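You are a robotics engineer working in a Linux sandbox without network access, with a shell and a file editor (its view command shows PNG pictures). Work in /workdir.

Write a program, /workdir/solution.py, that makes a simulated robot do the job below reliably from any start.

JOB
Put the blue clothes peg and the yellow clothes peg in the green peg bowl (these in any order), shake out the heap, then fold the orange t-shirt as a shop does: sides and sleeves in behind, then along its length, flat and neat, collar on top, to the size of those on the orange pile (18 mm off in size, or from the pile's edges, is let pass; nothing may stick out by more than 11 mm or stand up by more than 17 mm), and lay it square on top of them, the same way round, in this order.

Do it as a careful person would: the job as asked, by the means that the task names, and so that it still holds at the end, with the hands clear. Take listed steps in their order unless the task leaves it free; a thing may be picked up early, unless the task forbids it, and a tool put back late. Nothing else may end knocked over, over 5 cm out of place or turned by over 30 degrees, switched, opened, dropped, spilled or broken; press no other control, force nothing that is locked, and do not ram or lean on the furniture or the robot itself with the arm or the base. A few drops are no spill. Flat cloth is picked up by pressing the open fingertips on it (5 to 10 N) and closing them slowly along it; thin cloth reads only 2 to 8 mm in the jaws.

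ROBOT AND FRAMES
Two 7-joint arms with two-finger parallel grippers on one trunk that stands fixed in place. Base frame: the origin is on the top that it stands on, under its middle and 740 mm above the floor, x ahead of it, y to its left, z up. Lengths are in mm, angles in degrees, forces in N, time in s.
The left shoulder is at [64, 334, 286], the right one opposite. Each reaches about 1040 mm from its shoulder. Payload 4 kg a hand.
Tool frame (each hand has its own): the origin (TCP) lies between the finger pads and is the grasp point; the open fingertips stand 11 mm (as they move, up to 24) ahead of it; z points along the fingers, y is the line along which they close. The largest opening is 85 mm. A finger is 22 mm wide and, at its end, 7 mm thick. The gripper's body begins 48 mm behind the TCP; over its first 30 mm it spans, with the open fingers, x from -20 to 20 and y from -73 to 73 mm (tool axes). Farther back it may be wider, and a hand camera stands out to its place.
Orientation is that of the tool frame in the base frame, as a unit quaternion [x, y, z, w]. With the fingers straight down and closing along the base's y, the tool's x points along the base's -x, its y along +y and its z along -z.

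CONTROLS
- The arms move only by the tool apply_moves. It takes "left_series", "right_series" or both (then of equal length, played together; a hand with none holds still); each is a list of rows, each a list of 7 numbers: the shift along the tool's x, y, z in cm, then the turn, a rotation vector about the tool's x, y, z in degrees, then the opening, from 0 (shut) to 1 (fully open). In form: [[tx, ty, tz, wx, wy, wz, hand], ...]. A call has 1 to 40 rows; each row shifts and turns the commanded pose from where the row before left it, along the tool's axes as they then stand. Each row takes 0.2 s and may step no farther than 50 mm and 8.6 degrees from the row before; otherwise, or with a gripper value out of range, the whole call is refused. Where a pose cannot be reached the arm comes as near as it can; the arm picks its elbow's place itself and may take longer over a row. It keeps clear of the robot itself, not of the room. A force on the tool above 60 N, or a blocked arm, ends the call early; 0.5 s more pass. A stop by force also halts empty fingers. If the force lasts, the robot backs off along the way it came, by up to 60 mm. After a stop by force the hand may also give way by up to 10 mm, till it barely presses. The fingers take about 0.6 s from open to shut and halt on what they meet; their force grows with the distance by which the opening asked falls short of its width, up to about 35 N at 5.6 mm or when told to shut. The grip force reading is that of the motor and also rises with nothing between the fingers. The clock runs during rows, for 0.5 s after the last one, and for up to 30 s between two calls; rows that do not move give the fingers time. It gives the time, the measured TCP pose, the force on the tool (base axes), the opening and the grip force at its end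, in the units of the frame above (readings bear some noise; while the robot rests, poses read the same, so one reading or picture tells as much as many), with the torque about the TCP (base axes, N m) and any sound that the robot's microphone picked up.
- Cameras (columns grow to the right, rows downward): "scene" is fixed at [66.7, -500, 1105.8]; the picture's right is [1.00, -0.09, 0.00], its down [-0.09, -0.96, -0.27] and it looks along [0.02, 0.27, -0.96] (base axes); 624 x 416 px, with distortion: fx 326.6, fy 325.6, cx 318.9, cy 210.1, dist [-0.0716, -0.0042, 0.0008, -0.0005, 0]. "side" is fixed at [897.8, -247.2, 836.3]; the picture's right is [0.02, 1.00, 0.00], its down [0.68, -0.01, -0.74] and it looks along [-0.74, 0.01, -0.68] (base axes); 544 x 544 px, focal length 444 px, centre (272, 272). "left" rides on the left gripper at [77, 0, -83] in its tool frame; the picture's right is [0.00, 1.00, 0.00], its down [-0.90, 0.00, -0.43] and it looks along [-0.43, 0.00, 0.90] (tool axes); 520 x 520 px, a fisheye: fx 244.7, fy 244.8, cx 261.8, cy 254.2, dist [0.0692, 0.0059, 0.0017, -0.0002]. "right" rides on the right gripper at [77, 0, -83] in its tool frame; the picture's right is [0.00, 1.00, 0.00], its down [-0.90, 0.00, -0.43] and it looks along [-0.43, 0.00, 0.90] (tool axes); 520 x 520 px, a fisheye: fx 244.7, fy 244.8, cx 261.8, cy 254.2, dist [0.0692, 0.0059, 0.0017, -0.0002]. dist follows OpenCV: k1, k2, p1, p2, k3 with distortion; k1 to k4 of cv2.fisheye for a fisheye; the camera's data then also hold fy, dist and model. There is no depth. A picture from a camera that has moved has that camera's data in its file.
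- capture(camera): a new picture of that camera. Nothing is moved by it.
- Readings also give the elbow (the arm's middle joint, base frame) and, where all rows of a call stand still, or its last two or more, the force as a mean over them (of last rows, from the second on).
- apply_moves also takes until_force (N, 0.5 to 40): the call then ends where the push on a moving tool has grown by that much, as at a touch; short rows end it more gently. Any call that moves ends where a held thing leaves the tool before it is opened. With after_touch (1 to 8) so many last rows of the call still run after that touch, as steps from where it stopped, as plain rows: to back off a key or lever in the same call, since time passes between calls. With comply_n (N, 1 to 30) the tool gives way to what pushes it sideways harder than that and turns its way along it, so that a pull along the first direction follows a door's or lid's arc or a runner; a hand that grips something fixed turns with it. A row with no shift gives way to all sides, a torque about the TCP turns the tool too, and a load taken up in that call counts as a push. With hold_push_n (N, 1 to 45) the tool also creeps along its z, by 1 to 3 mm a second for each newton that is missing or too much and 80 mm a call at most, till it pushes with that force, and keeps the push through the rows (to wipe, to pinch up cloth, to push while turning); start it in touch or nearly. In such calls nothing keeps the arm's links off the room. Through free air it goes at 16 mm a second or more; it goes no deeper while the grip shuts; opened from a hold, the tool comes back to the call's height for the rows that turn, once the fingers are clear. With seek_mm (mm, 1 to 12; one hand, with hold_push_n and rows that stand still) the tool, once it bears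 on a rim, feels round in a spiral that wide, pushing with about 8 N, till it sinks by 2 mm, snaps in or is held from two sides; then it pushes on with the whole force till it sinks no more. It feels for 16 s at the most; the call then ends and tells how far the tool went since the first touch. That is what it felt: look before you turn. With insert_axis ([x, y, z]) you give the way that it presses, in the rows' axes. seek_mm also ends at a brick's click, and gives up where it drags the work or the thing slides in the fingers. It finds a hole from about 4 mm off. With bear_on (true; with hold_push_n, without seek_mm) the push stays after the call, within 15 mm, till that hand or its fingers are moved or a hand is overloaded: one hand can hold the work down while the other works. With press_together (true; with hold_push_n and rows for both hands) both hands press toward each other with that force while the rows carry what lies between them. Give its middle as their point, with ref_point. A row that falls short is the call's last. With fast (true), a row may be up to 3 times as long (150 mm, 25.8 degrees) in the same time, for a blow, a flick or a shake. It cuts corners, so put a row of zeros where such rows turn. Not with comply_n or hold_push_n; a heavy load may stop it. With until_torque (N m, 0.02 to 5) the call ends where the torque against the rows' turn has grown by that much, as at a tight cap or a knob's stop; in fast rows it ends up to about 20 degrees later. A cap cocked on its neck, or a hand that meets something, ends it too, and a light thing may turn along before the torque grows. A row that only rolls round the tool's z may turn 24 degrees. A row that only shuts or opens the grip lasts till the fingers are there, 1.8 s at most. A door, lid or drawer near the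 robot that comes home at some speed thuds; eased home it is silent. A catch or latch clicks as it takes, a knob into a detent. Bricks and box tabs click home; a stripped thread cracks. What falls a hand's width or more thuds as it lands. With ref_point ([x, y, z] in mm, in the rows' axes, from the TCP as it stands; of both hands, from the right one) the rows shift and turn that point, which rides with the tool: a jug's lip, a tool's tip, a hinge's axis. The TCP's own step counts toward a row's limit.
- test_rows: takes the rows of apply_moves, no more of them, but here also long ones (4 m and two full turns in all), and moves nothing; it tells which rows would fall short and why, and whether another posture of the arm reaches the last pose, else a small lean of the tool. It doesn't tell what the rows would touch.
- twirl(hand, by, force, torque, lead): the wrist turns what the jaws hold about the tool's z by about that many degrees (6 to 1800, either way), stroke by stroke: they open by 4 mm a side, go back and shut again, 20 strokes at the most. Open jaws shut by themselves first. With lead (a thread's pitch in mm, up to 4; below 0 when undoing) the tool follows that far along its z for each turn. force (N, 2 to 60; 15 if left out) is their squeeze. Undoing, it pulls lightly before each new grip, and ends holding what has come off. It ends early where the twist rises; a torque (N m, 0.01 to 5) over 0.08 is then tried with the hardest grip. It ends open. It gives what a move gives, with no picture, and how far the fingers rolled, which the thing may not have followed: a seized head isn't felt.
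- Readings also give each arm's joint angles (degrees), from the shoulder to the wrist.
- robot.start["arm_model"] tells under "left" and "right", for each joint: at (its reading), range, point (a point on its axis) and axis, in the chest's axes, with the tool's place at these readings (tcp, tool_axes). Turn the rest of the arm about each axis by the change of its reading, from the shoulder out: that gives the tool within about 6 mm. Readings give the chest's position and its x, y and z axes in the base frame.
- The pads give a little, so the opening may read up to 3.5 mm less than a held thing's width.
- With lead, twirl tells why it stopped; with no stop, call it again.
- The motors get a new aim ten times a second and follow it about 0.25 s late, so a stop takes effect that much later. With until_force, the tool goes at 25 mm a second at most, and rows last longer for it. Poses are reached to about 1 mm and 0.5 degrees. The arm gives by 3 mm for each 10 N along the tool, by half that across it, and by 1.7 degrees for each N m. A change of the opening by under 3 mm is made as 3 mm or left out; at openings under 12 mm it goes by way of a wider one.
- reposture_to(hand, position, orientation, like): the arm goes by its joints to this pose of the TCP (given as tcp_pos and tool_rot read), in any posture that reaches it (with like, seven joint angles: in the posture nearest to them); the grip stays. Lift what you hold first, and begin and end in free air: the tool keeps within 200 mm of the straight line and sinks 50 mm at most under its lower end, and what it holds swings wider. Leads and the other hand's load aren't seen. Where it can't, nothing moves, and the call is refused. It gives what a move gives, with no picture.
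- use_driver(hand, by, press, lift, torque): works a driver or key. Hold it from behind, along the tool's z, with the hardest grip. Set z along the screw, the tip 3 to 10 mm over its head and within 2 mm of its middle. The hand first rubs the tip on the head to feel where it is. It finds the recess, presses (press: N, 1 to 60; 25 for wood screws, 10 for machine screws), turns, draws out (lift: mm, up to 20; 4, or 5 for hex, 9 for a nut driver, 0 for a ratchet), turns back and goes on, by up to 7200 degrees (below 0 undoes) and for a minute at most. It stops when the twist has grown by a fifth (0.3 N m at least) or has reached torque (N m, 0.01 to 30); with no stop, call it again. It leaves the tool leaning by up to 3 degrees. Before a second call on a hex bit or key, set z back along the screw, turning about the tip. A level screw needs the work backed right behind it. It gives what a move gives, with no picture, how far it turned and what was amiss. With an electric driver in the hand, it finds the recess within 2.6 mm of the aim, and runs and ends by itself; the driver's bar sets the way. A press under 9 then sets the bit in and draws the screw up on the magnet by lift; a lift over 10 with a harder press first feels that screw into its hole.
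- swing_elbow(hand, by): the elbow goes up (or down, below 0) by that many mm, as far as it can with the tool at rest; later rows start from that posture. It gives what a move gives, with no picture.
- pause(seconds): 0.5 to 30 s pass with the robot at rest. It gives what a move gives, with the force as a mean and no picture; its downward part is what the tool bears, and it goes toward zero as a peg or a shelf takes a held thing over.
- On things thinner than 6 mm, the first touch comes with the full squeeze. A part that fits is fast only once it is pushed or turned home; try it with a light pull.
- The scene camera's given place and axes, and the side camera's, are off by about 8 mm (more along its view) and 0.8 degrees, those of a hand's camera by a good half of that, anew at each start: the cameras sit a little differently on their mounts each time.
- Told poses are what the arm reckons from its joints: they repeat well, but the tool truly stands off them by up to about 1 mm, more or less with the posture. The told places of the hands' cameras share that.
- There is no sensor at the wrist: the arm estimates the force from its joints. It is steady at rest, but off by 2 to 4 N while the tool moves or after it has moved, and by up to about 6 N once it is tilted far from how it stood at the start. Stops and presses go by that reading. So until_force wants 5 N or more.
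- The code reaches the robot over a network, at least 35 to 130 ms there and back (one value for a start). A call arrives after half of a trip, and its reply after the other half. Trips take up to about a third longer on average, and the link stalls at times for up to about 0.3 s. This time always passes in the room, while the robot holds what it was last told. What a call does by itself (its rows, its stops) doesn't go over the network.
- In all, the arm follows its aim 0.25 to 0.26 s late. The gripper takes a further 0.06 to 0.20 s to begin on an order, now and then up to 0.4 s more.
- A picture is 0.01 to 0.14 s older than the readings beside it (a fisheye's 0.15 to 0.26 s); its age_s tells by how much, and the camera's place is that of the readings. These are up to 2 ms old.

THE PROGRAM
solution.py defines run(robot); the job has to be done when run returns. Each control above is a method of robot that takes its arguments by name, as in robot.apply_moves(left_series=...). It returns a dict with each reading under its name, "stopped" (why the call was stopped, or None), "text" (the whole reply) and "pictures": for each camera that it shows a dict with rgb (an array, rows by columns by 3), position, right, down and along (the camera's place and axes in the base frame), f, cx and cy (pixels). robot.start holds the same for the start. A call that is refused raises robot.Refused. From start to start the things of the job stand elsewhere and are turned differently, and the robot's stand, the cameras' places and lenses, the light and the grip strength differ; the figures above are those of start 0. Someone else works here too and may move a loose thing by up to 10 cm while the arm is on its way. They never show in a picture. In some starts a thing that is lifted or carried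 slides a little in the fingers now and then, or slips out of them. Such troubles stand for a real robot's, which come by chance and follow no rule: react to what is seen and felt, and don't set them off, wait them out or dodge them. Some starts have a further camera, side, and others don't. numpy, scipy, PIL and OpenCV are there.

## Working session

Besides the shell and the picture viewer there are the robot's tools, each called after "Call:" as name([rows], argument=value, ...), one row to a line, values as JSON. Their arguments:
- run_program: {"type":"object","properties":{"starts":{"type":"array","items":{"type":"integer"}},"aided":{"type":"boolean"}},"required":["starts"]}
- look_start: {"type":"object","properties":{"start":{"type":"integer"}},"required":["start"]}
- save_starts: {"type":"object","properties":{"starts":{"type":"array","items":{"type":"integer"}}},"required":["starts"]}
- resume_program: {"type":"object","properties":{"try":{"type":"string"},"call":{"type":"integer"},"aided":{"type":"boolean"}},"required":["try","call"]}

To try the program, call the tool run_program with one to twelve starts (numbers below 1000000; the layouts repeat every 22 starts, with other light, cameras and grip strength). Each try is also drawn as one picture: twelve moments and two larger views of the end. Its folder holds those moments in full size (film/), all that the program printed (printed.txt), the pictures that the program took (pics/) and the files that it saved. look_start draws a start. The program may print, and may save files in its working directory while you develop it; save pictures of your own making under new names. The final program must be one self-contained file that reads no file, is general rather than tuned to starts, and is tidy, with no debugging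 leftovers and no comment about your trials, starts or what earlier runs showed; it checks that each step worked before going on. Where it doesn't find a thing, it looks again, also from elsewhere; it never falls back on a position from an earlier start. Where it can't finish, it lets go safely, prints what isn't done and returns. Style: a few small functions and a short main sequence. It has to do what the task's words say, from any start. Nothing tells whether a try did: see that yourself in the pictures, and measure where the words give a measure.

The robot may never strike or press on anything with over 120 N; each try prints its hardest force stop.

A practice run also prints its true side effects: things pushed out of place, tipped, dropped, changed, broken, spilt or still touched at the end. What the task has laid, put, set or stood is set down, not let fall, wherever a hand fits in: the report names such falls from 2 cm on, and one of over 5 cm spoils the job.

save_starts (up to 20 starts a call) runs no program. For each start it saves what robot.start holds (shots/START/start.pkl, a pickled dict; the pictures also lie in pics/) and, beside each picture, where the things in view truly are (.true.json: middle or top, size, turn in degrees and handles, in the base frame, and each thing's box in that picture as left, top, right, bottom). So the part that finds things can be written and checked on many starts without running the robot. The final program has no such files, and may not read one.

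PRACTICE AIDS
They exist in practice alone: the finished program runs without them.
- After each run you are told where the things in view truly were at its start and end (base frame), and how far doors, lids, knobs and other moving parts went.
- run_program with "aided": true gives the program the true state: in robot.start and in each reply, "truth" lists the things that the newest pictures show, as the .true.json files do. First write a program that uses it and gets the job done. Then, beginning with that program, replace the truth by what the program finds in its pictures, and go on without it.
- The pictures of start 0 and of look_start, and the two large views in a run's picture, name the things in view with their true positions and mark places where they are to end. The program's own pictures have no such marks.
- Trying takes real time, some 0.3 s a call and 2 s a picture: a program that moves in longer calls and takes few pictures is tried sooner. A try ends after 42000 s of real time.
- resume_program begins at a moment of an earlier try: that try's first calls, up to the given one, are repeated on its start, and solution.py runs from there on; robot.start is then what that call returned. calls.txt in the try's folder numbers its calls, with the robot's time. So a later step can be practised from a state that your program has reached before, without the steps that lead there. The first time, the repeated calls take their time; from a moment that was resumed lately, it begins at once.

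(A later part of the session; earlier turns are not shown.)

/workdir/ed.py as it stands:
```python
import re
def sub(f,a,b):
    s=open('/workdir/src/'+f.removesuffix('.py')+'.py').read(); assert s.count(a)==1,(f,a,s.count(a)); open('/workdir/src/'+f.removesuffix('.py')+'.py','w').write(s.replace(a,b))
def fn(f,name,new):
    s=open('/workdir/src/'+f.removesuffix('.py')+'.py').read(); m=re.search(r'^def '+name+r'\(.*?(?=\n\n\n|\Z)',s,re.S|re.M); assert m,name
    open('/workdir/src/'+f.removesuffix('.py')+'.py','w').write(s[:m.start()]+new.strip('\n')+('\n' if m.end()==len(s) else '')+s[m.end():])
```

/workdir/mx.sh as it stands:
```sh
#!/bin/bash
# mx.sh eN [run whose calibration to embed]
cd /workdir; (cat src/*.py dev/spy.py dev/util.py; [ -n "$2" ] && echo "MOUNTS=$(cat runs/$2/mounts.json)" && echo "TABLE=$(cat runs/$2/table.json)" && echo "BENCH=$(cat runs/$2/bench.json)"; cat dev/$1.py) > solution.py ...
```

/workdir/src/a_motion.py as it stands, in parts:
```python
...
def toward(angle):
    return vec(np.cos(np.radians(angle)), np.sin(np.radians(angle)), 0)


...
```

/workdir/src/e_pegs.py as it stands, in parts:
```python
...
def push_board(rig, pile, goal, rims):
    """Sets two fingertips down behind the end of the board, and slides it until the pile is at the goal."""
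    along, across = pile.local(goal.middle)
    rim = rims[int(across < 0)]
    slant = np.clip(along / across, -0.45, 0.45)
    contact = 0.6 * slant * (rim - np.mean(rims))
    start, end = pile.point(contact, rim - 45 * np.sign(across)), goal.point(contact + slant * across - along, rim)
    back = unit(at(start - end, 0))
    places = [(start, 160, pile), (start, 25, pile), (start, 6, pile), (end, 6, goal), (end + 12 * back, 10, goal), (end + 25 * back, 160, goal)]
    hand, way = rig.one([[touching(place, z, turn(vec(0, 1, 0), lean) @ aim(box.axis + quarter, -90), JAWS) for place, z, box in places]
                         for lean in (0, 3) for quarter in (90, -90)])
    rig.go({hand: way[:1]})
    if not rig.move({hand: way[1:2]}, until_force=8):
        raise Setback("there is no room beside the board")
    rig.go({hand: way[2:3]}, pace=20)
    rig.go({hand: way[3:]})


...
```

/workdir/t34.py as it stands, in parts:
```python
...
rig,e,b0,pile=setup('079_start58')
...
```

Call:
run_program(starts=[190,234,212,278,400,401,402,403,404,405,406,407], aided=true)

```text
start 190: the program ran to its end; ended at 114 s after 62 calls; force stops 0; side effects: none; picture: runs/086_start190/film.png
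truly, at the start (base frame, mm): blue clothes peg middle [244.0, 76.0, 20.0], turned -144.0 degrees; green peg bowl middle [142.0, 63.0, 32.0], turned 93.0 degrees; yellow clothes peg middle [322.0, 72.0, 20.0], turned 105.0 degrees; orange t-shirt middle [35.0, -627.0, 35.0], its own corners (two of the hem, then the upper outer ends) [[114.0, -616.0, 2.0], [44.0, -650.0, 1.0], [-2.0, -533.0, 1.0], [109.0, -686.0, 3.0]], the middle of its top edge [-67.0, -596.0, 2.0], 18% lying open; folded orange t-shirt middle [237.0, -125.0, 43.0], turned 94.0 degrees; folded orange t-shirt middle [232.0, -131.0, 22.0], turned 91.0 degrees; shirt board middle [228.0, -58.0, 6.0], turned 93.0 degrees
truly, at the end (base frame, mm): blue clothes peg middle [128.0, 62.0, 27.0], turned -86.0 degrees; green peg bowl middle [139.0, 63.0, 32.0], turned 90.0 degrees; yellow clothes peg middle [149.0, 63.0, 27.0], turned 91.0 degrees; orange t-shirt middle [35.0, -627.0, 35.0], its own corners (two of the hem, then the upper outer ends) [[114.0, -616.0, 2.0], [44.0, -650.0, 1.0], [-2.0, -533.0, 1.0], [109.0, -686.0, 3.0]], the middle of its top edge [-67.0, -596.0, 2.0], 18% lying open; folded orange t-shirt middle [237.0, -125.0, 43.0], turned 94.0 degrees; folded orange t-shirt middle [232.0, -131.0, 22.0], turned 91.0 degrees; shirt board middle [228.0, -58.0, 6.0], turned 93.0 degrees
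Not done: the shirt is not folded neatly on the pile (the left arm finds no way).

start 234: the program ran to its end; ended at 103 s after 62 calls; force stops 0; side effects: none; picture: runs/086_start234/film.png
truly, at the start (base frame, mm): blue clothes peg middle [244.0, 76.0, 20.0], turned -144.0 degrees; green peg bowl middle [142.0, 63.0, 32.0], turned 93.0 degrees; yellow clothes peg middle [322.0, 72.0, 20.0], turned 105.0 degrees; orange t-shirt middle [35.0, -627.0, 35.0], its own corners (two of the hem, then the upper outer ends) [[114.0, -616.0, 2.0], [44.0, -650.0, 1.0], [-2.0, -533.0, 1.0], [109.0, -686.0, 3.0]], the middle of its top edge [-67.0, -596.0, 2.0], 18% lying open; folded orange t-shirt middle [237.0, -124.0, 43.0], turned 94.0 degrees; folded orange t-shirt middle [232.0, -131.0, 22.0], turned 91.0 degrees; shirt board middle [228.0, -58.0, 6.0], turned 93.0 degrees
truly, at the end (base frame, mm): blue clothes peg middle [127.0, 62.0, 28.0], turned -87.0 degrees; green peg bowl middle [139.0, 63.0, 32.0], turned 91.0 degrees; yellow clothes peg middle [151.0, 64.0, 28.0], turned 92.0 degrees; orange t-shirt middle [35.0, -627.0, 35.0], its own corners (two of the hem, then the upper outer ends) [[114.0, -616.0, 2.0], [44.0, -650.0, 1.0], [-2.0, -533.0, 1.0], [109.0, -686.0, 3.0]], the middle of its top edge [-67.0, -596.0, 2.0], 18% lying open; folded orange t-shirt middle [237.0, -124.0, 43.0], turned 94.0 degrees; folded orange t-shirt middle [232.0, -131.0, 22.0], turned 91.0 degrees; shirt board middle [228.0, -58.0, 6.0], turned 93.0 degrees
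Not done: the shirt is not folded neatly on the pile (the left arm finds no way).

start 212: the program ran to its end; ended at 207 s after 127 calls; force stops 0; side effects: none; picture: runs/086_start212/film.png
truly, at the start (base frame, mm): blue clothes peg middle [244.0, 76.0, 20.0], turned -144.0 degrees; green peg bowl middle [142.0, 63.0, 32.0], turned 93.0 degrees; yellow clothes peg middle [322.0, 72.0, 20.0], turned 105.0 degrees; orange t-shirt middle [35.0, -627.0, 35.0], its own corners (two of the hem, then the upper outer ends) [[114.0, -616.0, 2.0], [44.0, -650.0, 1.0], [-2.0, -533.0, 1.0], [109.0, -686.0, 3.0]], the middle of its top edge [-67.0, -596.0, 2.0], 18% lying open; folded orange t-shirt middle [237.0, -124.0, 43.0], turned 94.0 degrees; folded orange t-shirt middle [232.0, -131.0, 22.0], turned 91.0 degrees; shirt board middle [228.0, -58.0, 6.0], turned 93.0 degrees
truly, at the end (base frame, mm): blue clothes peg middle [139.0, 63.0, 27.0], turned -89.0 degrees; green peg bowl middle [149.0, 63.0, 32.0], turned 91.0 degrees; yellow clothes peg middle [160.0, 64.0, 27.0], turned 95.0 degrees; orange t-shirt middle [35.0, -627.0, 35.0], its own corners (two of the hem, then the upper outer ends) [[114.0, -616.0, 2.0], [44.0, -650.0, 1.0], [-2.0, -533.0, 1.0], [109.0, -686.0, 3.0]], the middle of its top edge [-67.0, -596.0, 2.0], 18% lying open; folded orange t-shirt middle [248.0, -125.0, 43.0], turned 94.0 degrees; folded orange t-shirt middle [242.0, -131.0, 22.0], turned 91.0 degrees; shirt board middle [239.0, -58.0, 6.0], turned 93.0 degrees

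start 278: the program ran to its end; ended at 147 s after 87 calls; force stops 0; side effects: none; picture: runs/086_start278/film.png
truly, at the start (base frame, mm): blue clothes peg middle [244.0, 76.0, 20.0], turned -144.0 degrees; green peg bowl middle [142.0, 63.0, 32.0], turned 93.0 degrees; yellow clothes peg middle [322.0, 72.0, 20.0], turned 105.0 degrees; orange t-shirt middle [35.0, -627.0, 35.0], its own corners (two of the hem, then the upper outer ends) [[114.0, -616.0, 2.0], [44.0, -650.0, 1.0], [-2.0, -533.0, 1.0], [109.0, -686.0, 3.0]], the middle of its top edge [-67.0, -596.0, 2.0], 18% lying open; folded orange t-shirt middle [237.0, -124.0, 43.0], turned 94.0 degrees; folded orange t-shirt middle [232.0, -131.0, 22.0], turned 91.0 degrees; shirt board middle [228.0, -58.0, 6.0], turned 93.0 degrees
truly, at the end (base frame, mm): blue clothes peg middle [126.0, 63.0, 28.0], turned -88.0 degrees; green peg bowl middle [138.0, 63.0, 32.0], turned 90.0 degrees; yellow clothes peg middle [149.0, 64.0, 27.0], turned 94.0 degrees; orange t-shirt middle [35.0, -627.0, 35.0], its own corners (two of the hem, then the upper outer ends) [[114.0, -616.0, 2.0], [44.0, -650.0, 1.0], [-2.0, -533.0, 1.0], [109.0, -686.0, 3.0]], the middle of its top edge [-67.0, -596.0, 2.0], 18% lying open; folded orange t-shirt middle [237.0, -124.0, 43.0], turned 94.0 degrees; folded orange t-shirt middle [232.0, -131.0, 22.0], turned 91.0 degrees; shirt board middle [228.0, -58.0, 6.0], turned 93.0 degrees
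Taking the peg anew: the yellow peg is not in the jaws
Not done: the shirt is not folded neatly on the pile (the left arm finds no way).

start 400: the program ran to its end; ended at 195 s after 124 calls; force stops 0; side effects: none; picture: runs/086_start400/film.png
truly, at the start (base frame, mm): blue clothes peg middle [375.0, 100.0, 20.0], turned 78.0 degrees; green peg bowl middle [255.0, 100.0, 32.0], turned 90.0 degrees; yellow clothes peg middle [438.0, 124.0, 20.0], turned -43.0 degrees; orange t-shirt middle [84.0, -629.0, 35.0], its own corners (two of the hem, then the upper outer ends) [[161.0, -648.0, 2.0], [82.0, -653.0, 2.0], [85.0, -528.0, 1.0], [130.0, -711.0, 3.0]], the middle of its top edge [1.0, -562.0, 2.0], 18% lying open; folded orange t-shirt middle [340.0, -92.0, 43.0], turned 91.0 degrees; folded orange t-shirt middle [335.0, -99.0, 22.0], turned 89.0 degrees; shirt board middle [335.0, -25.0, 6.0], turned 90.0 degrees
truly, at the end (base frame, mm): blue clothes peg middle [239.0, 99.0, 28.0], turned 90.0 degrees; green peg bowl middle [250.0, 99.0, 32.0], turned 91.0 degrees; yellow clothes peg middle [263.0, 99.0, 28.0], turned -91.0 degrees; orange t-shirt middle [84.0, -629.0, 35.0], its own corners (two of the hem, then the upper outer ends) [[161.0, -648.0, 2.0], [82.0, -653.0, 2.0], [85.0, -528.0, 1.0], [130.0, -711.0, 3.0]], the middle of its top edge [1.0, -562.0, 2.0], 18% lying open; folded orange t-shirt middle [341.0, -92.0, 43.0], turned 92.0 degrees; folded orange t-shirt middle [336.0, -99.0, 22.0], turned 89.0 degrees; shirt board middle [335.0, -26.0, 6.0], turned 91.0 degrees

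start 401: the program ran to its end; ended at 221 s after 128 calls; force stops 0; side effects: none; picture: runs/086_start401/film.png
truly, at the start (base frame, mm): blue clothes peg middle [330.0, -58.0, 20.0], turned 93.0 degrees; green peg bowl middle [218.0, -47.0, 32.0], turned 88.0 degrees; yellow clothes peg middle [398.0, -53.0, 20.0], turned 100.0 degrees; orange t-shirt middle [48.0, -755.0, 35.0], its own corners (two of the hem, then the upper outer ends) [[121.0, -786.0, 2.0], [43.0, -778.0, 2.0], [64.0, -655.0, 1.0], [81.0, -843.0, 3.0]], the middle of its top edge [-24.0, -676.0, 2.0], 18% lying open; folded orange t-shirt middle [297.0, -242.0, 43.0], turned 89.0 degrees; folded orange t-shirt middle [291.0, -248.0, 22.0], turned 87.0 degrees; shirt board middle [294.0, -175.0, 6.0], turned 88.0 degrees
truly, at the end (base frame, mm): blue clothes peg middle [207.0, -47.0, 28.0], turned 88.0 degrees; green peg bowl middle [219.0, -48.0, 32.0], turned 89.0 degrees; yellow clothes peg middle [230.0, -48.0, 28.0], turned 92.0 degrees; orange t-shirt middle [48.0, -755.0, 35.0], its own corners (two of the hem, then the upper outer ends) [[121.0, -786.0, 2.0], [43.0, -778.0, 2.0], [64.0, -655.0, 1.0], [81.0, -843.0, 3.0]], the middle of its top edge [-24.0, -676.0, 2.0], 18% lying open; folded orange t-shirt middle [301.0, -243.0, 43.0], turned 89.0 degrees; folded orange t-shirt middle [295.0, -249.0, 22.0], turned 87.0 degrees; shirt board middle [297.0, -176.0, 6.0], turned 88.0 degrees

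start 402: the program ran to its end; ended at 198 s after 123 calls; force stops 0; side effects: none; picture: runs/086_start402/film.png
truly, at the start (base frame, mm): blue clothes peg middle [406.0, 39.0, 20.0], turned 75.0 degrees; green peg bowl middle [286.0, 45.0, 32.0], turned 87.0 degrees; yellow clothes peg middle [481.0, 56.0, 20.0], turned 99.0 degrees; orange t-shirt middle [78.0, -630.0, 35.0], its own corners (two of the hem, then the upper outer ends) [[156.0, -613.0, 2.0], [88.0, -653.0, 2.0], [34.0, -540.0, 1.0], [156.0, -683.0, 3.0]], the middle of its top edge [-26.0, -607.0, 2.0], 18% lying open; folded orange t-shirt middle [363.0, -151.0, 43.0], turned 89.0 degrees; folded orange t-shirt middle [357.0, -157.0, 22.0], turned 86.0 degrees; shirt board middle [361.0, -84.0, 6.0], turned 87.0 degrees
truly, at the end (base frame, mm): blue clothes peg middle [271.0, 44.0, 27.0], turned 86.0 degrees; green peg bowl middle [282.0, 43.0, 32.0], turned 88.0 degrees; yellow clothes peg middle [295.0, 44.0, 28.0], turned 89.0 degrees; orange t-shirt middle [78.0, -630.0, 35.0], its own corners (two of the hem, then the upper outer ends) [[156.0, -613.0, 2.0], [88.0, -653.0, 2.0], [34.0, -540.0, 1.0], [156.0, -683.0, 3.0]], the middle of its top edge [-26.0, -607.0, 2.0], 18% lying open; folded orange t-shirt middle [361.0, -153.0, 43.0], turned 89.0 degrees; folded orange t-shirt middle [355.0, -159.0, 22.0], turned 86.0 degrees; shirt board middle [358.0, -86.0, 6.0], turned 88.0 degrees

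start 403: the program ran to its end; ended at 214 s after 128 calls; force stops 0; side effects: none; picture: runs/086_start403/film.png
truly, at the start (base frame, mm): blue clothes peg middle [318.0, 110.0, 20.0], turned 79.0 degrees; green peg bowl middle [223.0, 112.0, 32.0], turned -86.0 degrees; yellow clothes peg middle [390.0, 124.0, 20.0], turned 124.0 degrees; orange t-shirt middle [20.0, -582.0, 35.0], its own corners (two of the hem, then the upper outer ends) [[98.0, -599.0, 2.0], [19.0, -606.0, 2.0], [19.0, -481.0, 1.0], [68.0, -663.0, 3.0]], the middle of its top edge [-64.0, -517.0, 2.0], 18% lying open; folded orange t-shirt middle [286.0, -82.0, 43.0], turned 92.0 degrees; folded orange t-shirt middle [280.0, -89.0, 22.0], turned 89.0 degrees; shirt board middle [280.0, -15.0, 6.0], turned 91.0 degrees
truly, at the end (base frame, mm): blue clothes peg middle [219.0, 113.0, 28.0], turned 91.0 degrees; green peg bowl middle [230.0, 113.0, 32.0], turned -87.0 degrees; yellow clothes peg middle [242.0, 114.0, 28.0], turned 96.0 degrees; orange t-shirt middle [20.0, -582.0, 35.0], its own corners (two of the hem, then the upper outer ends) [[98.0, -599.0, 2.0], [19.0, -606.0, 2.0], [19.0, -481.0, 1.0], [68.0, -663.0, 3.0]], the middle of its top edge [-64.0, -517.0, 2.0], 18% lying open; folded orange t-shirt middle [294.0, -81.0, 43.0], turned 92.0 degrees; folded orange t-shirt middle [289.0, -87.0, 22.0], turned 89.0 degrees; shirt board middle [288.0, -14.0, 6.0], turned 91.0 degrees

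start 404: the program ran to its end; ended at 208 s after 125 calls; force stops 0; side effects: none; picture: runs/086_start404/film.png
truly, at the start (base frame, mm): blue clothes peg middle [328.0, 59.0, 20.0], turned 84.0 degrees; green peg bowl middle [209.0, 46.0, 32.0], turned 96.0 degrees; yellow clothes peg middle [388.0, 65.0, 20.0], turned 108.0 degrees; orange t-shirt middle [159.0, -632.0, 35.0], its own corners (two of the hem, then the upper outer ends) [[237.0, -616.0, 2.0], [168.0, -654.0, 2.0], [116.0, -540.0, 1.0], [235.0, -686.0, 3.0]], the middle of its top edge [55.0, -606.0, 2.0], 18% lying open; folded orange t-shirt middle [313.0, -136.0, 43.0], turned 97.0 degrees; folded orange t-shirt middle [308.0, -143.0, 22.0], turned 94.0 degrees; shirt board middle [301.0, -70.0, 6.0], turned 96.0 degrees
truly, at the end (base frame, mm): blue clothes peg middle [200.0, 44.0, 28.0], turned 92.0 degrees; green peg bowl middle [212.0, 45.0, 32.0], turned 97.0 degrees; yellow clothes peg middle [221.0, 46.0, 27.0], turned 95.0 degrees; orange t-shirt middle [159.0, -632.0, 35.0], its own corners (two of the hem, then the upper outer ends) [[237.0, -616.0, 2.0], [168.0, -654.0, 2.0], [116.0, -540.0, 1.0], [235.0, -686.0, 3.0]], the middle of its top edge [55.0, -606.0, 2.0], 18% lying open; folded orange t-shirt middle [320.0, -138.0, 43.0], turned 97.0 degrees; folded orange t-shirt middle [315.0, -144.0, 22.0], turned 95.0 degrees; shirt board middle [308.0, -71.0, 6.0], turned 96.0 degrees

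start 405: the program ran to its end; ended at 202 s after 124 calls; force stops 0; side effects: none; picture: runs/086_start405/film.png
truly, at the start (base frame, mm): blue clothes peg middle [359.0, 105.0, 20.0], turned 86.0 degrees; green peg bowl middle [231.0, 100.0, 32.0], turned -120.0 degrees; yellow clothes peg middle [419.0, 113.0, 20.0], turned 110.0 degrees; orange t-shirt middle [128.0, -570.0, 35.0], its own corners (two of the hem, then the upper outer ends) [[202.0, -601.0, 2.0], [123.0, -593.0, 2.0], [145.0, -470.0, 1.0], [161.0, -658.0, 3.0]], the middle of its top edge [58.0, -490.0, 2.0], 18% lying open; folded orange t-shirt middle [351.0, -90.0, 43.0], turned 99.0 degrees; folded orange t-shirt middle [346.0, -97.0, 22.0], turned 96.0 degrees; shirt board middle [337.0, -24.0, 6.0], turned 98.0 degrees
truly, at the end (base frame, mm): blue clothes peg middle [222.0, 112.0, 28.0], turned 88.0 degrees; green peg bowl middle [233.0, 111.0, 32.0], turned -120.0 degrees; yellow clothes peg middle [246.0, 112.0, 28.0], turned 93.0 degrees; orange t-shirt middle [128.0, -570.0, 35.0], its own corners (two of the hem, then the upper outer ends) [[202.0, -601.0, 2.0], [123.0, -593.0, 2.0], [145.0, -470.0, 1.0], [161.0, -658.0, 3.0]], the middle of its top edge [58.0, -490.0, 2.0], 18% lying open; folded orange t-shirt middle [357.0, -79.0, 43.0], turned 99.0 degrees; shirt board middle [343.0, -13.0, 6.0], turned 98.0 degrees; folded orange t-shirt middle [353.0, -86.0, 22.0], turned 96.0 degrees

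start 406: the program ran to its end; ended at 218 s after 126 calls; force stops 0; side effects: none; picture: runs/086_start406/film.png
truly, at the start (base frame, mm): blue clothes peg middle [387.0, -2.0, 20.0], turned 80.0 degrees; green peg bowl middle [267.0, -6.0, 32.0], turned 92.0 degrees; yellow clothes peg middle [447.0, 35.0, 20.0], turned 60.0 degrees; orange t-shirt middle [100.0, -706.0, 35.0], its own corners (two of the hem, then the upper outer ends) [[174.0, -735.0, 2.0], [96.0, -730.0, 2.0], [113.0, -606.0, 1.0], [136.0, -793.0, 3.0]], the middle of its top edge [26.0, -629.0, 2.0], 18% lying open; folded orange t-shirt middle [360.0, -195.0, 43.0], turned 93.0 degrees; shirt board middle [352.0, -128.0, 6.0], turned 92.0 degrees; folded orange t-shirt middle [354.0, -201.0, 22.0], turned 91.0 degrees
truly, at the end (base frame, mm): blue clothes peg middle [256.0, -7.0, 28.0], turned 90.0 degrees; green peg bowl middle [268.0, -7.0, 32.0], turned 93.0 degrees; yellow clothes peg middle [281.0, -7.0, 28.0], turned -90.0 degrees; orange t-shirt middle [100.0, -706.0, 35.0], its own corners (two of the hem, then the upper outer ends) [[174.0, -735.0, 2.0], [96.0, -730.0, 2.0], [113.0, -606.0, 1.0], [136.0, -793.0, 3.0]], the middle of its top edge [26.0, -629.0, 2.0], 18% lying open; folded orange t-shirt middle [363.0, -195.0, 43.0], turned 93.0 degrees; folded orange t-shirt middle [358.0, -202.0, 22.0], turned 91.0 degrees; shirt board middle [355.0, -129.0, 6.0], turned 92.0 degrees

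start 407: the program ran to its end; ended at 252 s after 149 calls; force stops 0; side effects: none; picture: runs/086_start407/film.png
truly, at the start (base frame, mm): blue clothes peg middle [329.0, -53.0, 20.0], turned 77.0 degrees; green peg bowl middle [209.0, -52.0, 32.0], turned 89.0 degrees; yellow clothes peg middle [389.0, -54.0, 20.0], turned 101.0 degrees; orange t-shirt middle [15.0, -792.0, 35.0], its own corners (two of the hem, then the upper outer ends) [[94.0, -803.0, 2.0], [16.0, -816.0, 2.0], [5.0, -692.0, 1.0], [69.0, -869.0, 3.0]], the middle of its top edge [-74.0, -734.0, 2.0], 18% lying open; folded orange t-shirt middle [292.0, -245.0, 43.0], turned 91.0 degrees; shirt board middle [287.0, -178.0, 6.0], turned 89.0 degrees; folded orange t-shirt middle [286.0, -251.0, 22.0], turned 88.0 degrees
truly, at the end (base frame, mm): blue clothes peg middle [197.0, -54.0, 28.0], turned 87.0 degrees; green peg bowl middle [210.0, -54.0, 32.0], turned 90.0 degrees; yellow clothes peg middle [221.0, -54.0, 28.0], turned 94.0 degrees; orange t-shirt middle [15.0, -792.0, 35.0], its own corners (two of the hem, then the upper outer ends) [[94.0, -803.0, 2.0], [16.0, -816.0, 2.0], [5.0, -692.0, 1.0], [69.0, -869.0, 3.0]], the middle of its top edge [-74.0, -734.0, 2.0], 18% lying open; folded orange t-shirt middle [296.0, -247.0, 43.0], turned 91.0 degrees; folded orange t-shirt middle [290.0, -254.0, 22.0], turned 88.0 degrees; shirt board middle [291.0, -180.0, 6.0], turned 90.0 degrees
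Taking the peg anew: the yellow peg is not in the jaws
```

```bash
cd /workdir; for s in 190 212; do awk '/STEP push/{f=1} f' runs/086_start$s/log.txt | grep -v "captu\|pause\|  T \|TRUE" | cut -c1-150 | head -22; done; grep -h BENCH runs/086*/log.txt; grep -A4 "STEP push" runs/08[35]_start{146,168,212,256}/log.txt 2>/dev/null | grep "of 4" | cut -c1-70 | head -20
```

```text
STEP push_board
   plan right room 1.00 way [] of 1 cpu 0.01
   plan left room 0.26 way [] of 4 cpu 0.15
   plan left room 1.00 way [] of 1 cpu 0.01
   plan right room -0.10 way [] of 4 cpu 0.12
57 reposture_to REFUSED it found no way there; nothing moved
58 [107|113] swing   L[199,83,399] o26.5 F[-1,0,1] q[8,-17,-34,102,-14,81,20]
   plan left room 1.00 way [] of 1 cpu 0.01
59 [110|115] apply   L[370,412,401] o26.5 F[1,-1,2] q[-17,1,-2,88,0,91,0]
60 reposture_to REFUSED it found no way there; nothing moved
61 [113|117] apply   L[370,412,401] o50.4 F[2,-1,2] q[-17,1,-2,88,0,91,0]
62 [114|118] apply   R[286,-245,400] o49.9 F[-1,0,-2] q[24,-4,2,94,1,98,-2]
SETBACK Not done: the shirt is not folded neatly on the pile (the left arm finds no way).
STEP push_board
   plan right room 1.00 way [] of 1 cpu 0.01
   plan left room 0.29 way [] of 4 cpu 0.15
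   plan left room 1.00 way [] of 1 cpu 0.01
   plan right room -0.10 way [] of 4 cpu 0.12
   plan right room 1.00 way [] of 1 cpu 0.01
56 [96|103] repos   R[369,-413,400] o26.4 F[-2,-1,0] q[1,0,17,89,0,91,1]
57 [96|104] apply   R[369,-412,400] o26.4 F[0,-1,0] q[2,0,17,89,0,90,0]
58 [100|106] repos   L[195,-307,171] o26.1 F[0,1,1] q[76,55,-3,44,-1,82,10]
59 [102|107] apply   L[195,-306,173] o85.1 F[-1,0,0] q[76,55,-3,44,-1,82,10]
60 [103|108] apply   L[196,-307,37] o85.1 F[0,1,0] q[75,62,-3,54,0,65,10]
61 [104|109] apply   L[195,-307,16] o85.1 F[0,0,2] q[76,64,-2,54,-2,63,11]
62 [108|114] apply   L[287,0,18] o85.1 F[-1,-6,0] q[49,40,-6,114,3,28,31]
63 [110|116] apply   L[282,-22,171] o85.1 F[0,0,0] q[51,25,-7,102,1,55,31]
   plan left room 1.00 way [] of 2 cpu 0.01
   plan right room 1.00 way [] of 2 cpu 0.01
64 [113|118] repos   L[298,286,400] o85.1 F[1,0,-1] q[7,-8,-3,96,0,94,1]
65 [114|118] apply   L[300,286,400] o85.1 F[0,0,0] q[7,-7,-3,96,0,94,1]
66 [116|120] apply   R[289,-59,401] o26.4 F[-1,0,-1] q[31,-2,-18,92,0,79,1]
STEP push_board
   plan right room 1.00 way [] of 1 cpu 0.01
   plan left room 1.00 way [] of 4 cpu 0.15
BENCH [263, 153, 0] 90 352.0 pile [333, 313, 46] ax0.0 [231, 207]
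BENCH [345, 148, 0] 90 502.0 pile [340, 308, 47] ax0.0 [230, 206]
BENCH [335, 148, 0] 90 450.0 pile [340, 308, 47] ax0.0 [230, 207]
BENCH [345, 148, 0] 90 500.0 pile [365, 308, 47] ax0.0 [231, 206]
BENCH [337, 147, 0] 90 452.0 pile [338, 307, 47] ax0.0 [230, 206]
BENCH [337, 148, 0] 90 452.0 pile [337, 308, 45] ax0.0 [232, 208]
BENCH [345, 150, 0] 90 502.0 pile [349, 310, 47] ax0.0 [230, 206]
BENCH [345, 149, 0] 90 502.0 pile [361, 309, 47] ax0.0 [231, 207]
BENCH [337, 149, 0] 90 452.0 pile [338, 309, 47] ax0.0 [230, 207]
runs/083_start146/log.txt-   plan left room 0.74 way [] of 4 cpu 0.14
runs/083_start146/log.txt-   plan right room -0.00 way [] of 4 cpu 0.1
runs/083_start146/log.txt-   plan left room 0.92 way [] of 4 cpu 0.15
runs/083_start146/log.txt-   plan right room 1.00 way [] of 4 cpu 0.15
runs/083_start146/log.txt-   plan left room 0.21 way [] of 4 cpu 0.14
runs/083_start146/log.txt-   plan right room -18.39 way [] of 4 cpu 0.
runs/083_start146/log.txt-   plan left room 0.56 way [] of 4 cpu 0.13
runs/083_start146/log.txt-   plan right room 1.00 way [] of 4 cpu 0.16
runs/083_start168/log.txt-   plan left room 0.73 way [] of 4 cpu 0.14
runs/083_start168/log.txt-   plan right room -0.10 way [] of 4 cpu 0.1
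runs/083_start168/log.txt-   plan left room 0.88 way [] of 4 cpu 0.12
runs/083_start168/log.txt-   plan right room 1.00 way [] of 4 cpu 0.12
runs/083_start168/log.txt-   plan left room -0.04 way [] of 4 cpu 0.15
runs/083_start168/log.txt-   plan right room 0.98 way [] of 4 cpu 0.18
runs/085_start212/log.txt-   plan left room 0.76 way [] of 4 cpu 0.18
runs/085_start212/log.txt-   plan right room -0.10 way [] of 4 cpu 0.1
runs/085_start212/log.txt-   plan left room 1.00 way [] of 4 cpu 0.16
runs/085_start212/log.txt-   plan right room 1.00 way [] of 4 cpu 0.14
runs/085_start256/log.txt-   plan left room 0.77 way [] of 4 cpu 0.18
runs/085_start256/log.txt-   plan right room -0.05 way [] of 4 cpu 0.1
```

```bash
cd /workdir && python3 - <<'E'
from ed import *
sub('e_pegs.py','np.clip(along / across, -0.45, 0.45)','np.clip(along / across, -0.42, 0.42)')
sub('e_pegs.py','contact = 0.6 * slant * (rim - np.mean(rims))','contact = np.clip(0.6 * slant * (rim - np.mean(rims)), -30, 30)')
E
./mx.sh e25
```

```text
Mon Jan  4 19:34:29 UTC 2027
```

Call:
run_program(starts=[190,234,410,411,408,409,412,413,414,415,416,417], aided=true)

```text
start 190: the program ran to its end; ended at 136 s after 76 calls; force stops 0; side effects: pile board was pushed out of place; picture: runs/087_start190/film.png
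truly, at the start (base frame, mm): blue clothes peg middle [244.0, 76.0, 20.0], turned -144.0 degrees; green peg bowl middle [142.0, 63.0, 32.0], turned 93.0 degrees; yellow clothes peg middle [322.0, 72.0, 20.0], turned 105.0 degrees; orange t-shirt middle [35.0, -627.0, 35.0], its own corners (two of the hem, then the upper outer ends) [[114.0, -616.0, 2.0], [44.0, -650.0, 1.0], [-2.0, -533.0, 1.0], [109.0, -686.0, 3.0]], the middle of its top edge [-67.0, -596.0, 2.0], 18% lying open; folded orange t-shirt middle [237.0, -125.0, 43.0], turned 94.0 degrees; folded orange t-shirt middle [232.0, -131.0, 22.0], turned 91.0 degrees; shirt board middle [228.0, -58.0, 6.0], turned 93.0 degrees
truly, at the end (base frame, mm): blue clothes peg middle [161.0, 251.0, 27.0], turned -70.0 degrees; green peg bowl middle [170.0, 254.0, 32.0], turned 107.0 degrees; yellow clothes peg middle [181.0, 258.0, 28.0], turned 108.0 degrees; orange t-shirt middle [35.0, -627.0, 35.0], its own corners (two of the hem, then the upper outer ends) [[114.0, -616.0, 2.0], [44.0, -650.0, 1.0], [-2.0, -533.0, 1.0], [109.0, -686.0, 3.0]], the middle of its top edge [-67.0, -596.0, 2.0], 18% lying open; folded orange t-shirt middle [304.0, 121.0, 43.0], turned 97.0 degrees; folded orange t-shirt middle [297.0, 115.0, 22.0], turned 93.0 degrees; shirt board middle [278.0, 141.0, 6.0], turned 102.0 degrees
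Not done: the shirt is not folded neatly on the pile (there is no room beside the board).

start 234: the program ran to its end; ended at 129 s after 75 calls; force stops 0; side effects: pile board was pushed out of place; picture: runs/087_start234/film.png
truly, at the start (base frame, mm): blue clothes peg middle [244.0, 76.0, 20.0], turned -144.0 degrees; green peg bowl middle [142.0, 63.0, 32.0], turned 93.0 degrees; yellow clothes peg middle [322.0, 72.0, 20.0], turned 105.0 degrees; orange t-shirt middle [35.0, -627.0, 35.0], its own corners (two of the hem, then the upper outer ends) [[114.0, -616.0, 2.0], [44.0, -650.0, 1.0], [-2.0, -533.0, 1.0], [109.0, -686.0, 3.0]], the middle of its top edge [-67.0, -596.0, 2.0], 18% lying open; folded orange t-shirt middle [237.0, -124.0, 43.0], turned 94.0 degrees; folded orange t-shirt middle [232.0, -131.0, 22.0], turned 91.0 degrees; shirt board middle [228.0, -58.0, 6.0], turned 93.0 degrees
truly, at the end (base frame, mm): blue clothes peg middle [161.0, 251.0, 27.0], turned -76.0 degrees; green peg bowl middle [169.0, 252.0, 32.0], turned 105.0 degrees; yellow clothes peg middle [180.0, 256.0, 27.0], turned 107.0 degrees; orange t-shirt middle [35.0, -627.0, 35.0], its own corners (two of the hem, then the upper outer ends) [[114.0, -616.0, 2.0], [44.0, -650.0, 1.0], [-2.0, -533.0, 1.0], [109.0, -686.0, 3.0]], the middle of its top edge [-67.0, -596.0, 2.0], 18% lying open; folded orange t-shirt middle [304.0, 119.0, 43.0], turned 97.0 degrees; folded orange t-shirt middle [298.0, 115.0, 22.0], turned 94.0 degrees; shirt board middle [279.0, 144.0, 6.0], turned 103.0 degrees
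Not done: the shirt is not folded neatly on the pile (there is no room beside the board).

start 410: the program ran to its end; ended at 176 s after 100 calls; force stops 0; side effects: pile board was pushed out of place; picture: runs/087_start410/film.png
truly, at the start (base frame, mm): blue clothes peg middle [244.0, 76.0, 20.0], turned -144.0 degrees; green peg bowl middle [142.0, 63.0, 32.0], turned 93.0 degrees; yellow clothes peg middle [322.0, 72.0, 20.0], turned 105.0 degrees; orange t-shirt middle [35.0, -627.0, 35.0], its own corners (two of the hem, then the upper outer ends) [[114.0, -616.0, 2.0], [44.0, -650.0, 1.0], [-2.0, -533.0, 1.0], [109.0, -686.0, 3.0]], the middle of its top edge [-67.0, -596.0, 2.0], 18% lying open; folded orange t-shirt middle [237.0, -125.0, 43.0], turned 94.0 degrees; shirt board middle [228.0, -58.0, 6.0], turned 93.0 degrees; folded orange t-shirt middle [232.0, -131.0, 22.0], turned 91.0 degrees
truly, at the end (base frame, mm): blue clothes peg middle [162.0, 252.0, 27.0], turned -74.0 degrees; green peg bowl middle [170.0, 254.0, 32.0], turned 107.0 degrees; yellow clothes peg middle [181.0, 257.0, 28.0], turned 109.0 degrees; orange t-shirt middle [35.0, -627.0, 35.0], its own corners (two of the hem, then the upper outer ends) [[114.0, -616.0, 2.0], [44.0, -650.0, 1.0], [-2.0, -533.0, 1.0], [109.0, -686.0, 3.0]], the middle of its top edge [-67.0, -596.0, 2.0], 18% lying open; folded orange t-shirt middle [305.0, 121.0, 43.0], turned 98.0 degrees; folded orange t-shirt middle [299.0, 117.0, 22.0], turned 94.0 degrees; shirt board middle [280.0, 145.0, 6.0], turned 103.0 degrees
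Taking the peg anew: the yellow peg is not in the jaws
Not done: the shirt is not folded neatly on the pile (there is no room beside the board).

start 411: the program ran to its end; ended at 136 s after 74 calls; force stops 0; side effects: none; picture: runs/087_start411/film.png
truly, at the start (base frame, mm): blue clothes peg middle [198.0, 256.0, 20.0], turned 124.0 degrees; green peg bowl middle [115.0, 170.0, 32.0], turned 136.0 degrees; yellow clothes peg middle [240.0, 300.0, 20.0], turned 148.0 degrees; orange t-shirt middle [589.0, -372.0, 35.0], its own corners (two of the hem, then the upper outer ends) [[633.0, -306.0, 2.0], [611.0, -382.0, 2.0], [494.0, -336.0, 1.0], [681.0, -357.0, 3.0]], the middle of its top edge [497.0, -427.0, 2.0], 18% lying open; folded orange t-shirt middle [313.0, 98.0, 43.0], turned 137.0 degrees; folded orange t-shirt middle [313.0, 90.0, 22.0], turned 135.0 degrees; shirt board middle [261.0, 141.0, 6.0], turned 136.0 degrees
truly, at the end (base frame, mm): blue clothes peg middle [112.0, 170.0, 26.0], turned -100.0 degrees; green peg bowl middle [115.0, 170.0, 32.0], turned 136.0 degrees; yellow clothes peg middle [130.0, 168.0, 29.0], turned 85.0 degrees; orange t-shirt middle [589.0, -372.0, 35.0], its own corners (two of the hem, then the upper outer ends) [[633.0, -306.0, 2.0], [611.0, -382.0, 2.0], [494.0, -336.0, 1.0], [681.0, -357.0, 3.0]], the middle of its top edge [497.0, -427.0, 2.0], 18% lying open; folded orange t-shirt middle [313.0, 98.0, 43.0], turned 137.0 degrees; folded orange t-shirt middle [313.0, 90.0, 22.0], turned 135.0 degrees; shirt board middle [261.0, 141.0, 6.0], turned 136.0 degrees
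truly, parts that move: light switch rocker turns from -7 (shut) to 7 (open) degrees: 7 at the start, 7 to 7 on the way, 7 at the end

start 408: the program ran to its end; ended at 196 s after 123 calls; force stops 0; side effects: none; picture: runs/087_start408/film.png
truly, at the start (base frame, mm): blue clothes peg middle [355.0, 122.0, 20.0], turned -61.0 degrees; green peg bowl middle [251.0, 82.0, 32.0], turned 100.0 degrees; yellow clothes peg middle [428.0, 114.0, 20.0], turned 112.0 degrees; orange t-shirt middle [205.0, -622.0, 35.0], its own corners (two of the hem, then the upper outer ends) [[284.0, -610.0, 2.0], [213.0, -645.0, 2.0], [167.0, -529.0, 1.0], [279.0, -680.0, 3.0]], the middle of its top edge [103.0, -592.0, 2.0], 18% lying open; folded orange t-shirt middle [370.0, -92.0, 43.0], turned 102.0 degrees; folded orange t-shirt middle [366.0, -99.0, 22.0], turned 99.0 degrees; shirt board middle [353.0, -27.0, 6.0], turned 100.0 degrees
truly, at the end (base frame, mm): blue clothes peg middle [244.0, 80.0, 28.0], turned -92.0 degrees; green peg bowl middle [255.0, 81.0, 32.0], turned 100.0 degrees; yellow clothes peg middle [264.0, 81.0, 27.0], turned 90.0 degrees; orange t-shirt middle [205.0, -622.0, 35.0], its own corners (two of the hem, then the upper outer ends) [[284.0, -610.0, 2.0], [213.0, -645.0, 2.0], [167.0, -529.0, 1.0], [279.0, -680.0, 3.0]], the middle of its top edge [103.0, -592.0, 2.0], 18% lying open; folded orange t-shirt middle [378.0, -91.0, 43.0], turned 102.0 degrees; folded orange t-shirt middle [374.0, -98.0, 22.0], turned 99.0 degrees; shirt board middle [361.0, -26.0, 6.0], turned 101.0 degrees

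start 409: the program ran to its end; ended at 205 s after 122 calls; force stops 0; side effects: none; picture: runs/087_start409/film.png
truly, at the start (base frame, mm): blue clothes peg middle [376.0, 78.0, 20.0], turned 85.0 degrees; green peg bowl middle [278.0, 80.0, 32.0], turned 108.0 degrees; yellow clothes peg middle [436.0, 85.0, 20.0], turned 109.0 degrees; orange t-shirt middle [87.0, -670.0, 35.0], its own corners (two of the hem, then the upper outer ends) [[162.0, -698.0, 2.0], [83.0, -694.0, 2.0], [99.0, -570.0, 1.0], [123.0, -757.0, 3.0]], the middle of its top edge [13.0, -594.0, 2.0], 18% lying open; folded orange t-shirt middle [364.0, -116.0, 43.0], turned 98.0 degrees; folded orange t-shirt middle [359.0, -123.0, 22.0], turned 95.0 degrees; shirt board middle [351.0, -50.0, 6.0], turned 97.0 degrees
truly, at the end (base frame, mm): blue clothes peg middle [270.0, 90.0, 28.0], turned 90.0 degrees; green peg bowl middle [282.0, 89.0, 32.0], turned 108.0 degrees; yellow clothes peg middle [291.0, 87.0, 27.0], turned 87.0 degrees; orange t-shirt middle [87.0, -670.0, 35.0], its own corners (two of the hem, then the upper outer ends) [[162.0, -698.0, 2.0], [83.0, -694.0, 2.0], [99.0, -570.0, 1.0], [123.0, -757.0, 3.0]], the middle of its top edge [13.0, -594.0, 2.0], 18% lying open; folded orange t-shirt middle [370.0, -103.0, 43.0], turned 98.0 degrees; shirt board middle [357.0, -37.0, 6.0], turned 97.0 degrees; folded orange t-shirt middle [365.0, -110.0, 22.0], turned 95.0 degrees
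truly, parts that move: light switch rocker turns from -7 (shut) to 7 (open) degrees: 7 at the start, 7 to 7 on the way, 7 at the end

start 412: the program ran to its end; ended at 212 s after 128 calls; force stops 0; side effects: none; picture: runs/087_start412/film.png
truly, at the start (base frame, mm): blue clothes peg middle [323.0, 127.0, 20.0], turned -99.0 degrees; green peg bowl middle [225.0, 117.0, 32.0], turned -162.0 degrees; yellow clothes peg middle [389.0, 103.0, 20.0], turned 102.0 degrees; orange t-shirt middle [26.0, -627.0, 35.0], its own corners (two of the hem, then the upper outer ends) [[106.0, -629.0, 2.0], [30.0, -651.0, 2.0], [5.0, -528.0, 1.0], [89.0, -697.0, 3.0]], the middle of its top edge [-69.0, -579.0, 2.0], 18% lying open; folded orange t-shirt middle [293.0, -89.0, 43.0], turned 91.0 degrees; folded orange t-shirt middle [288.0, -95.0, 22.0], turned 88.0 degrees; shirt board middle [288.0, -22.0, 6.0], turned 90.0 degrees
truly, at the end (base frame, mm): blue clothes peg middle [218.0, 127.0, 27.0], turned -92.0 degrees; green peg bowl middle [227.0, 126.0, 32.0], turned -160.0 degrees; yellow clothes peg middle [237.0, 125.0, 28.0], turned 88.0 degrees; orange t-shirt middle [26.0, -627.0, 35.0], its own corners (two of the hem, then the upper outer ends) [[106.0, -629.0, 2.0], [30.0, -651.0, 2.0], [5.0, -528.0, 1.0], [89.0, -697.0, 3.0]], the middle of its top edge [-69.0, -579.0, 2.0], 18% lying open; folded orange t-shirt middle [300.0, -78.0, 43.0], turned 91.0 degrees; folded orange t-shirt middle [295.0, -84.0, 22.0], turned 89.0 degrees; shirt board middle [294.0, -11.0, 6.0], turned 90.0 degrees

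start 413: the program ran to its end; ended at 198 s after 122 calls; force stops 0; side effects: none; picture: runs/087_start413/film.png
truly, at the start (base frame, mm): blue clothes peg middle [397.0, 112.0, 20.0], turned 83.0 degrees; green peg bowl middle [287.0, 91.0, 32.0], turned 6.0 degrees; yellow clothes peg middle [457.0, 117.0, 20.0], turned 107.0 degrees; orange t-shirt middle [71.0, -594.0, 35.0], its own corners (two of the hem, then the upper outer ends) [[143.0, -629.0, 2.0], [65.0, -618.0, 2.0], [93.0, -496.0, 1.0], [100.0, -684.0, 3.0]], the middle of its top edge [4.0, -512.0, 2.0], 18% lying open; folded orange t-shirt middle [378.0, -83.0, 43.0], turned 96.0 degrees; folded orange t-shirt middle [373.0, -89.0, 22.0], turned 93.0 degrees; shirt board middle [367.0, -16.0, 6.0], turned 95.0 degrees
truly, at the end (base frame, mm): blue clothes peg middle [278.0, 76.0, 28.0], turned 93.0 degrees; green peg bowl middle [292.0, 76.0, 32.0], turned 6.0 degrees; yellow clothes peg middle [303.0, 77.0, 28.0], turned 93.0 degrees; orange t-shirt middle [71.0, -594.0, 35.0], its own corners (two of the hem, then the upper outer ends) [[143.0, -629.0, 2.0], [65.0, -618.0, 2.0], [93.0, -496.0, 1.0], [100.0, -684.0, 3.0]], the middle of its top edge [4.0, -512.0, 2.0], 18% lying open; folded orange t-shirt middle [385.0, -96.0, 43.0], turned 96.0 degrees; folded orange t-shirt middle [380.0, -103.0, 22.0], turned 94.0 degrees; shirt board middle [374.0, -30.0, 6.0], turned 95.0 degrees
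truly, parts that move: light switch rocker turns from -7 (shut) to 7 (open) degrees: 7 at the start, 7 to 7 on the way, 7 at the end

start 414: the program ran to its end; ended at 196 s after 124 calls; force stops 0; side effects: none; picture: runs/087_start414/film.png
truly, at the start (base frame, mm): blue clothes peg middle [408.0, 49.0, 20.0], turned 80.0 degrees; green peg bowl middle [288.0, 44.0, 32.0], turned 92.0 degrees; yellow clothes peg middle [468.0, 51.0, 20.0], turned 104.0 degrees; orange t-shirt middle [74.0, -672.0, 35.0], its own corners (two of the hem, then the upper outer ends) [[150.0, -698.0, 2.0], [71.0, -696.0, 2.0], [83.0, -572.0, 1.0], [114.0, -758.0, 3.0]], the middle of its top edge [-3.0, -599.0, 2.0], 18% lying open; folded orange t-shirt middle [380.0, -145.0, 43.0], turned 93.0 degrees; shirt board middle [372.0, -78.0, 6.0], turned 92.0 degrees; folded orange t-shirt middle [375.0, -151.0, 22.0], turned 91.0 degrees
truly, at the end (base frame, mm): blue clothes peg middle [277.0, 44.0, 27.0], turned 91.0 degrees; green peg bowl middle [288.0, 44.0, 32.0], turned 93.0 degrees; yellow clothes peg middle [300.0, 45.0, 28.0], turned 94.0 degrees; orange t-shirt middle [74.0, -672.0, 35.0], its own corners (two of the hem, then the upper outer ends) [[150.0, -698.0, 2.0], [71.0, -696.0, 2.0], [83.0, -572.0, 1.0], [114.0, -758.0, 3.0]], the middle of its top edge [-3.0, -599.0, 2.0], 18% lying open; folded orange t-shirt middle [383.0, -145.0, 43.0], turned 93.0 degrees; folded orange t-shirt middle [378.0, -152.0, 22.0], turned 91.0 degrees; shirt board middle [375.0, -78.0, 6.0], turned 92.0 degrees

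start 415: the program ran to its end; ended at 211 s after 129 calls; force stops 0; side effects: none; picture: runs/087_start415/film.png
truly, at the start (base frame, mm): blue clothes peg middle [341.0, 27.0, 20.0], turned 137.0 degrees; green peg bowl middle [234.0, -5.0, 32.0], turned 95.0 degrees; yellow clothes peg middle [434.0, 17.0, 20.0], turned 36.0 degrees; orange t-shirt middle [64.0, -714.0, 35.0], its own corners (two of the hem, then the upper outer ends) [[144.0, -722.0, 2.0], [66.0, -737.0, 2.0], [52.0, -613.0, 1.0], [121.0, -789.0, 3.0]], the middle of its top edge [-27.0, -658.0, 2.0], 18% lying open; folded orange t-shirt middle [336.0, -189.0, 43.0], turned 96.0 degrees; shirt board middle [325.0, -122.0, 6.0], turned 95.0 degrees; folded orange t-shirt middle [331.0, -195.0, 22.0], turned 94.0 degrees
truly, at the end (base frame, mm): blue clothes peg middle [225.0, -7.0, 28.0], turned 92.0 degrees; green peg bowl middle [237.0, -6.0, 32.0], turned 95.0 degrees; yellow clothes peg middle [246.0, -6.0, 27.0], turned 93.0 degrees; orange t-shirt middle [64.0, -714.0, 35.0], its own corners (two of the hem, then the upper outer ends) [[144.0, -722.0, 2.0], [66.0, -737.0, 2.0], [52.0, -613.0, 1.0], [121.0, -789.0, 3.0]], the middle of its top edge [-27.0, -658.0, 2.0], 18% lying open; folded orange t-shirt middle [343.0, -189.0, 43.0], turned 97.0 degrees; folded orange t-shirt middle [338.0, -196.0, 22.0], turned 94.0 degrees; shirt board middle [331.0, -123.0, 6.0], turned 95.0 degrees

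start 416: the program ran to its end; ended at 221 s after 125 calls; force stops 0; side effects: none; picture: runs/087_start416/film.png
truly, at the start (base frame, mm): blue clothes peg middle [361.0, -34.0, 20.0], turned 77.0 degrees; green peg bowl middle [241.0, -32.0, 32.0], turned 89.0 degrees; yellow clothes peg middle [421.0, -35.0, 20.0], turned 101.0 degrees; orange t-shirt middle [77.0, -725.0, 35.0], its own corners (two of the hem, then the upper outer ends) [[157.0, -722.0, 2.0], [82.0, -749.0, 2.0], [50.0, -628.0, 1.0], [144.0, -791.0, 3.0]], the middle of its top edge [-21.0, -684.0, 2.0], 18% lying open; folded orange t-shirt middle [323.0, -226.0, 43.0], turned 90.0 degrees; shirt board middle [319.0, -159.0, 6.0], turned 89.0 degrees; folded orange t-shirt middle [317.0, -232.0, 22.0], turned 88.0 degrees
truly, at the end (base frame, mm): blue clothes peg middle [225.0, -33.0, 28.0], turned 89.0 degrees; green peg bowl middle [237.0, -33.0, 32.0], turned 90.0 degrees; yellow clothes peg middle [247.0, -32.0, 27.0], turned 93.0 degrees; orange t-shirt middle [77.0, -725.0, 35.0], its own corners (two of the hem, then the upper outer ends) [[157.0, -722.0, 2.0], [82.0, -749.0, 2.0], [50.0, -628.0, 1.0], [144.0, -791.0, 3.0]], the middle of its top edge [-21.0, -684.0, 2.0], 18% lying open; folded orange t-shirt middle [321.0, -228.0, 43.0], turned 89.0 degrees; folded orange t-shirt middle [315.0, -234.0, 22.0], turned 87.0 degrees; shirt board middle [317.0, -161.0, 6.0], turned 88.0 degrees

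start 417: the program ran to its end; ended at 188 s after 120 calls; force stops 0; side effects: none; picture: runs/087_start417/film.png
truly, at the start (base frame, mm): blue clothes peg middle [379.0, 121.0, 20.0], turned -114.0 degrees; green peg bowl middle [256.0, 93.0, 32.0], turned 89.0 degrees; yellow clothes peg middle [436.0, 91.0, 20.0], turned 101.0 degrees; orange t-shirt middle [106.0, -557.0, 35.0], its own corners (two of the hem, then the upper outer ends) [[183.0, -581.0, 2.0], [103.0, -581.0, 2.0], [113.0, -457.0, 1.0], [148.0, -642.0, 3.0]], the middle of its top edge [28.0, -485.0, 2.0], 18% lying open; folded orange t-shirt middle [338.0, -100.0, 43.0], turned 90.0 degrees; folded orange t-shirt middle [333.0, -106.0, 22.0], turned 88.0 degrees; shirt board middle [334.0, -33.0, 6.0], turned 89.0 degrees
truly, at the end (base frame, mm): blue clothes peg middle [238.0, 93.0, 28.0], turned -91.0 degrees; green peg bowl middle [250.0, 93.0, 32.0], turned 88.0 degrees; yellow clothes peg middle [260.0, 93.0, 27.0], turned 91.0 degrees; orange t-shirt middle [106.0, -557.0, 35.0], its own corners (two of the hem, then the upper outer ends) [[183.0, -581.0, 2.0], [103.0, -581.0, 2.0], [113.0, -457.0, 1.0], [148.0, -642.0, 3.0]], the middle of its top edge [28.0, -485.0, 2.0], 18% lying open; folded orange t-shirt middle [337.0, -100.0, 43.0], turned 91.0 degrees; folded orange t-shirt middle [332.0, -106.0, 22.0], turned 88.0 degrees; shirt board middle [333.0, -33.0, 6.0], turned 89.0 degrees
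```

```bash
cd /workdir && python3 - <<'E'
from ed import *
sub('e_pegs.py','np.clip(along / across, -0.42, 0.42)','np.clip(along / across, -0.36, 0.36)')
sub('e_pegs.py','contact = np.clip(0.6 * slant * (rim - np.mean(rims)), -30, 30)','contact = 0.75 * slant * (rim - np.mean(rims))')
sub('e_pegs.py','''    places = [(start, 160, pile), (start, 25, pile), (start, 6, pile), (end, 6, goal), (end + 12 * back, 10, goal), (end + 25 * back, 160, goal)]
''','''    places = [(start - 0.6 * contact * toward(pile.axis), 160, pile), (start, 25, pile), (start, 6, pile),
              (end, 6, goal), (end + 12 * back, 10, goal), (end + 25 * back, 160, goal)]
''')
E
./mx.sh e25
```

```text
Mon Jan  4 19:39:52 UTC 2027
```

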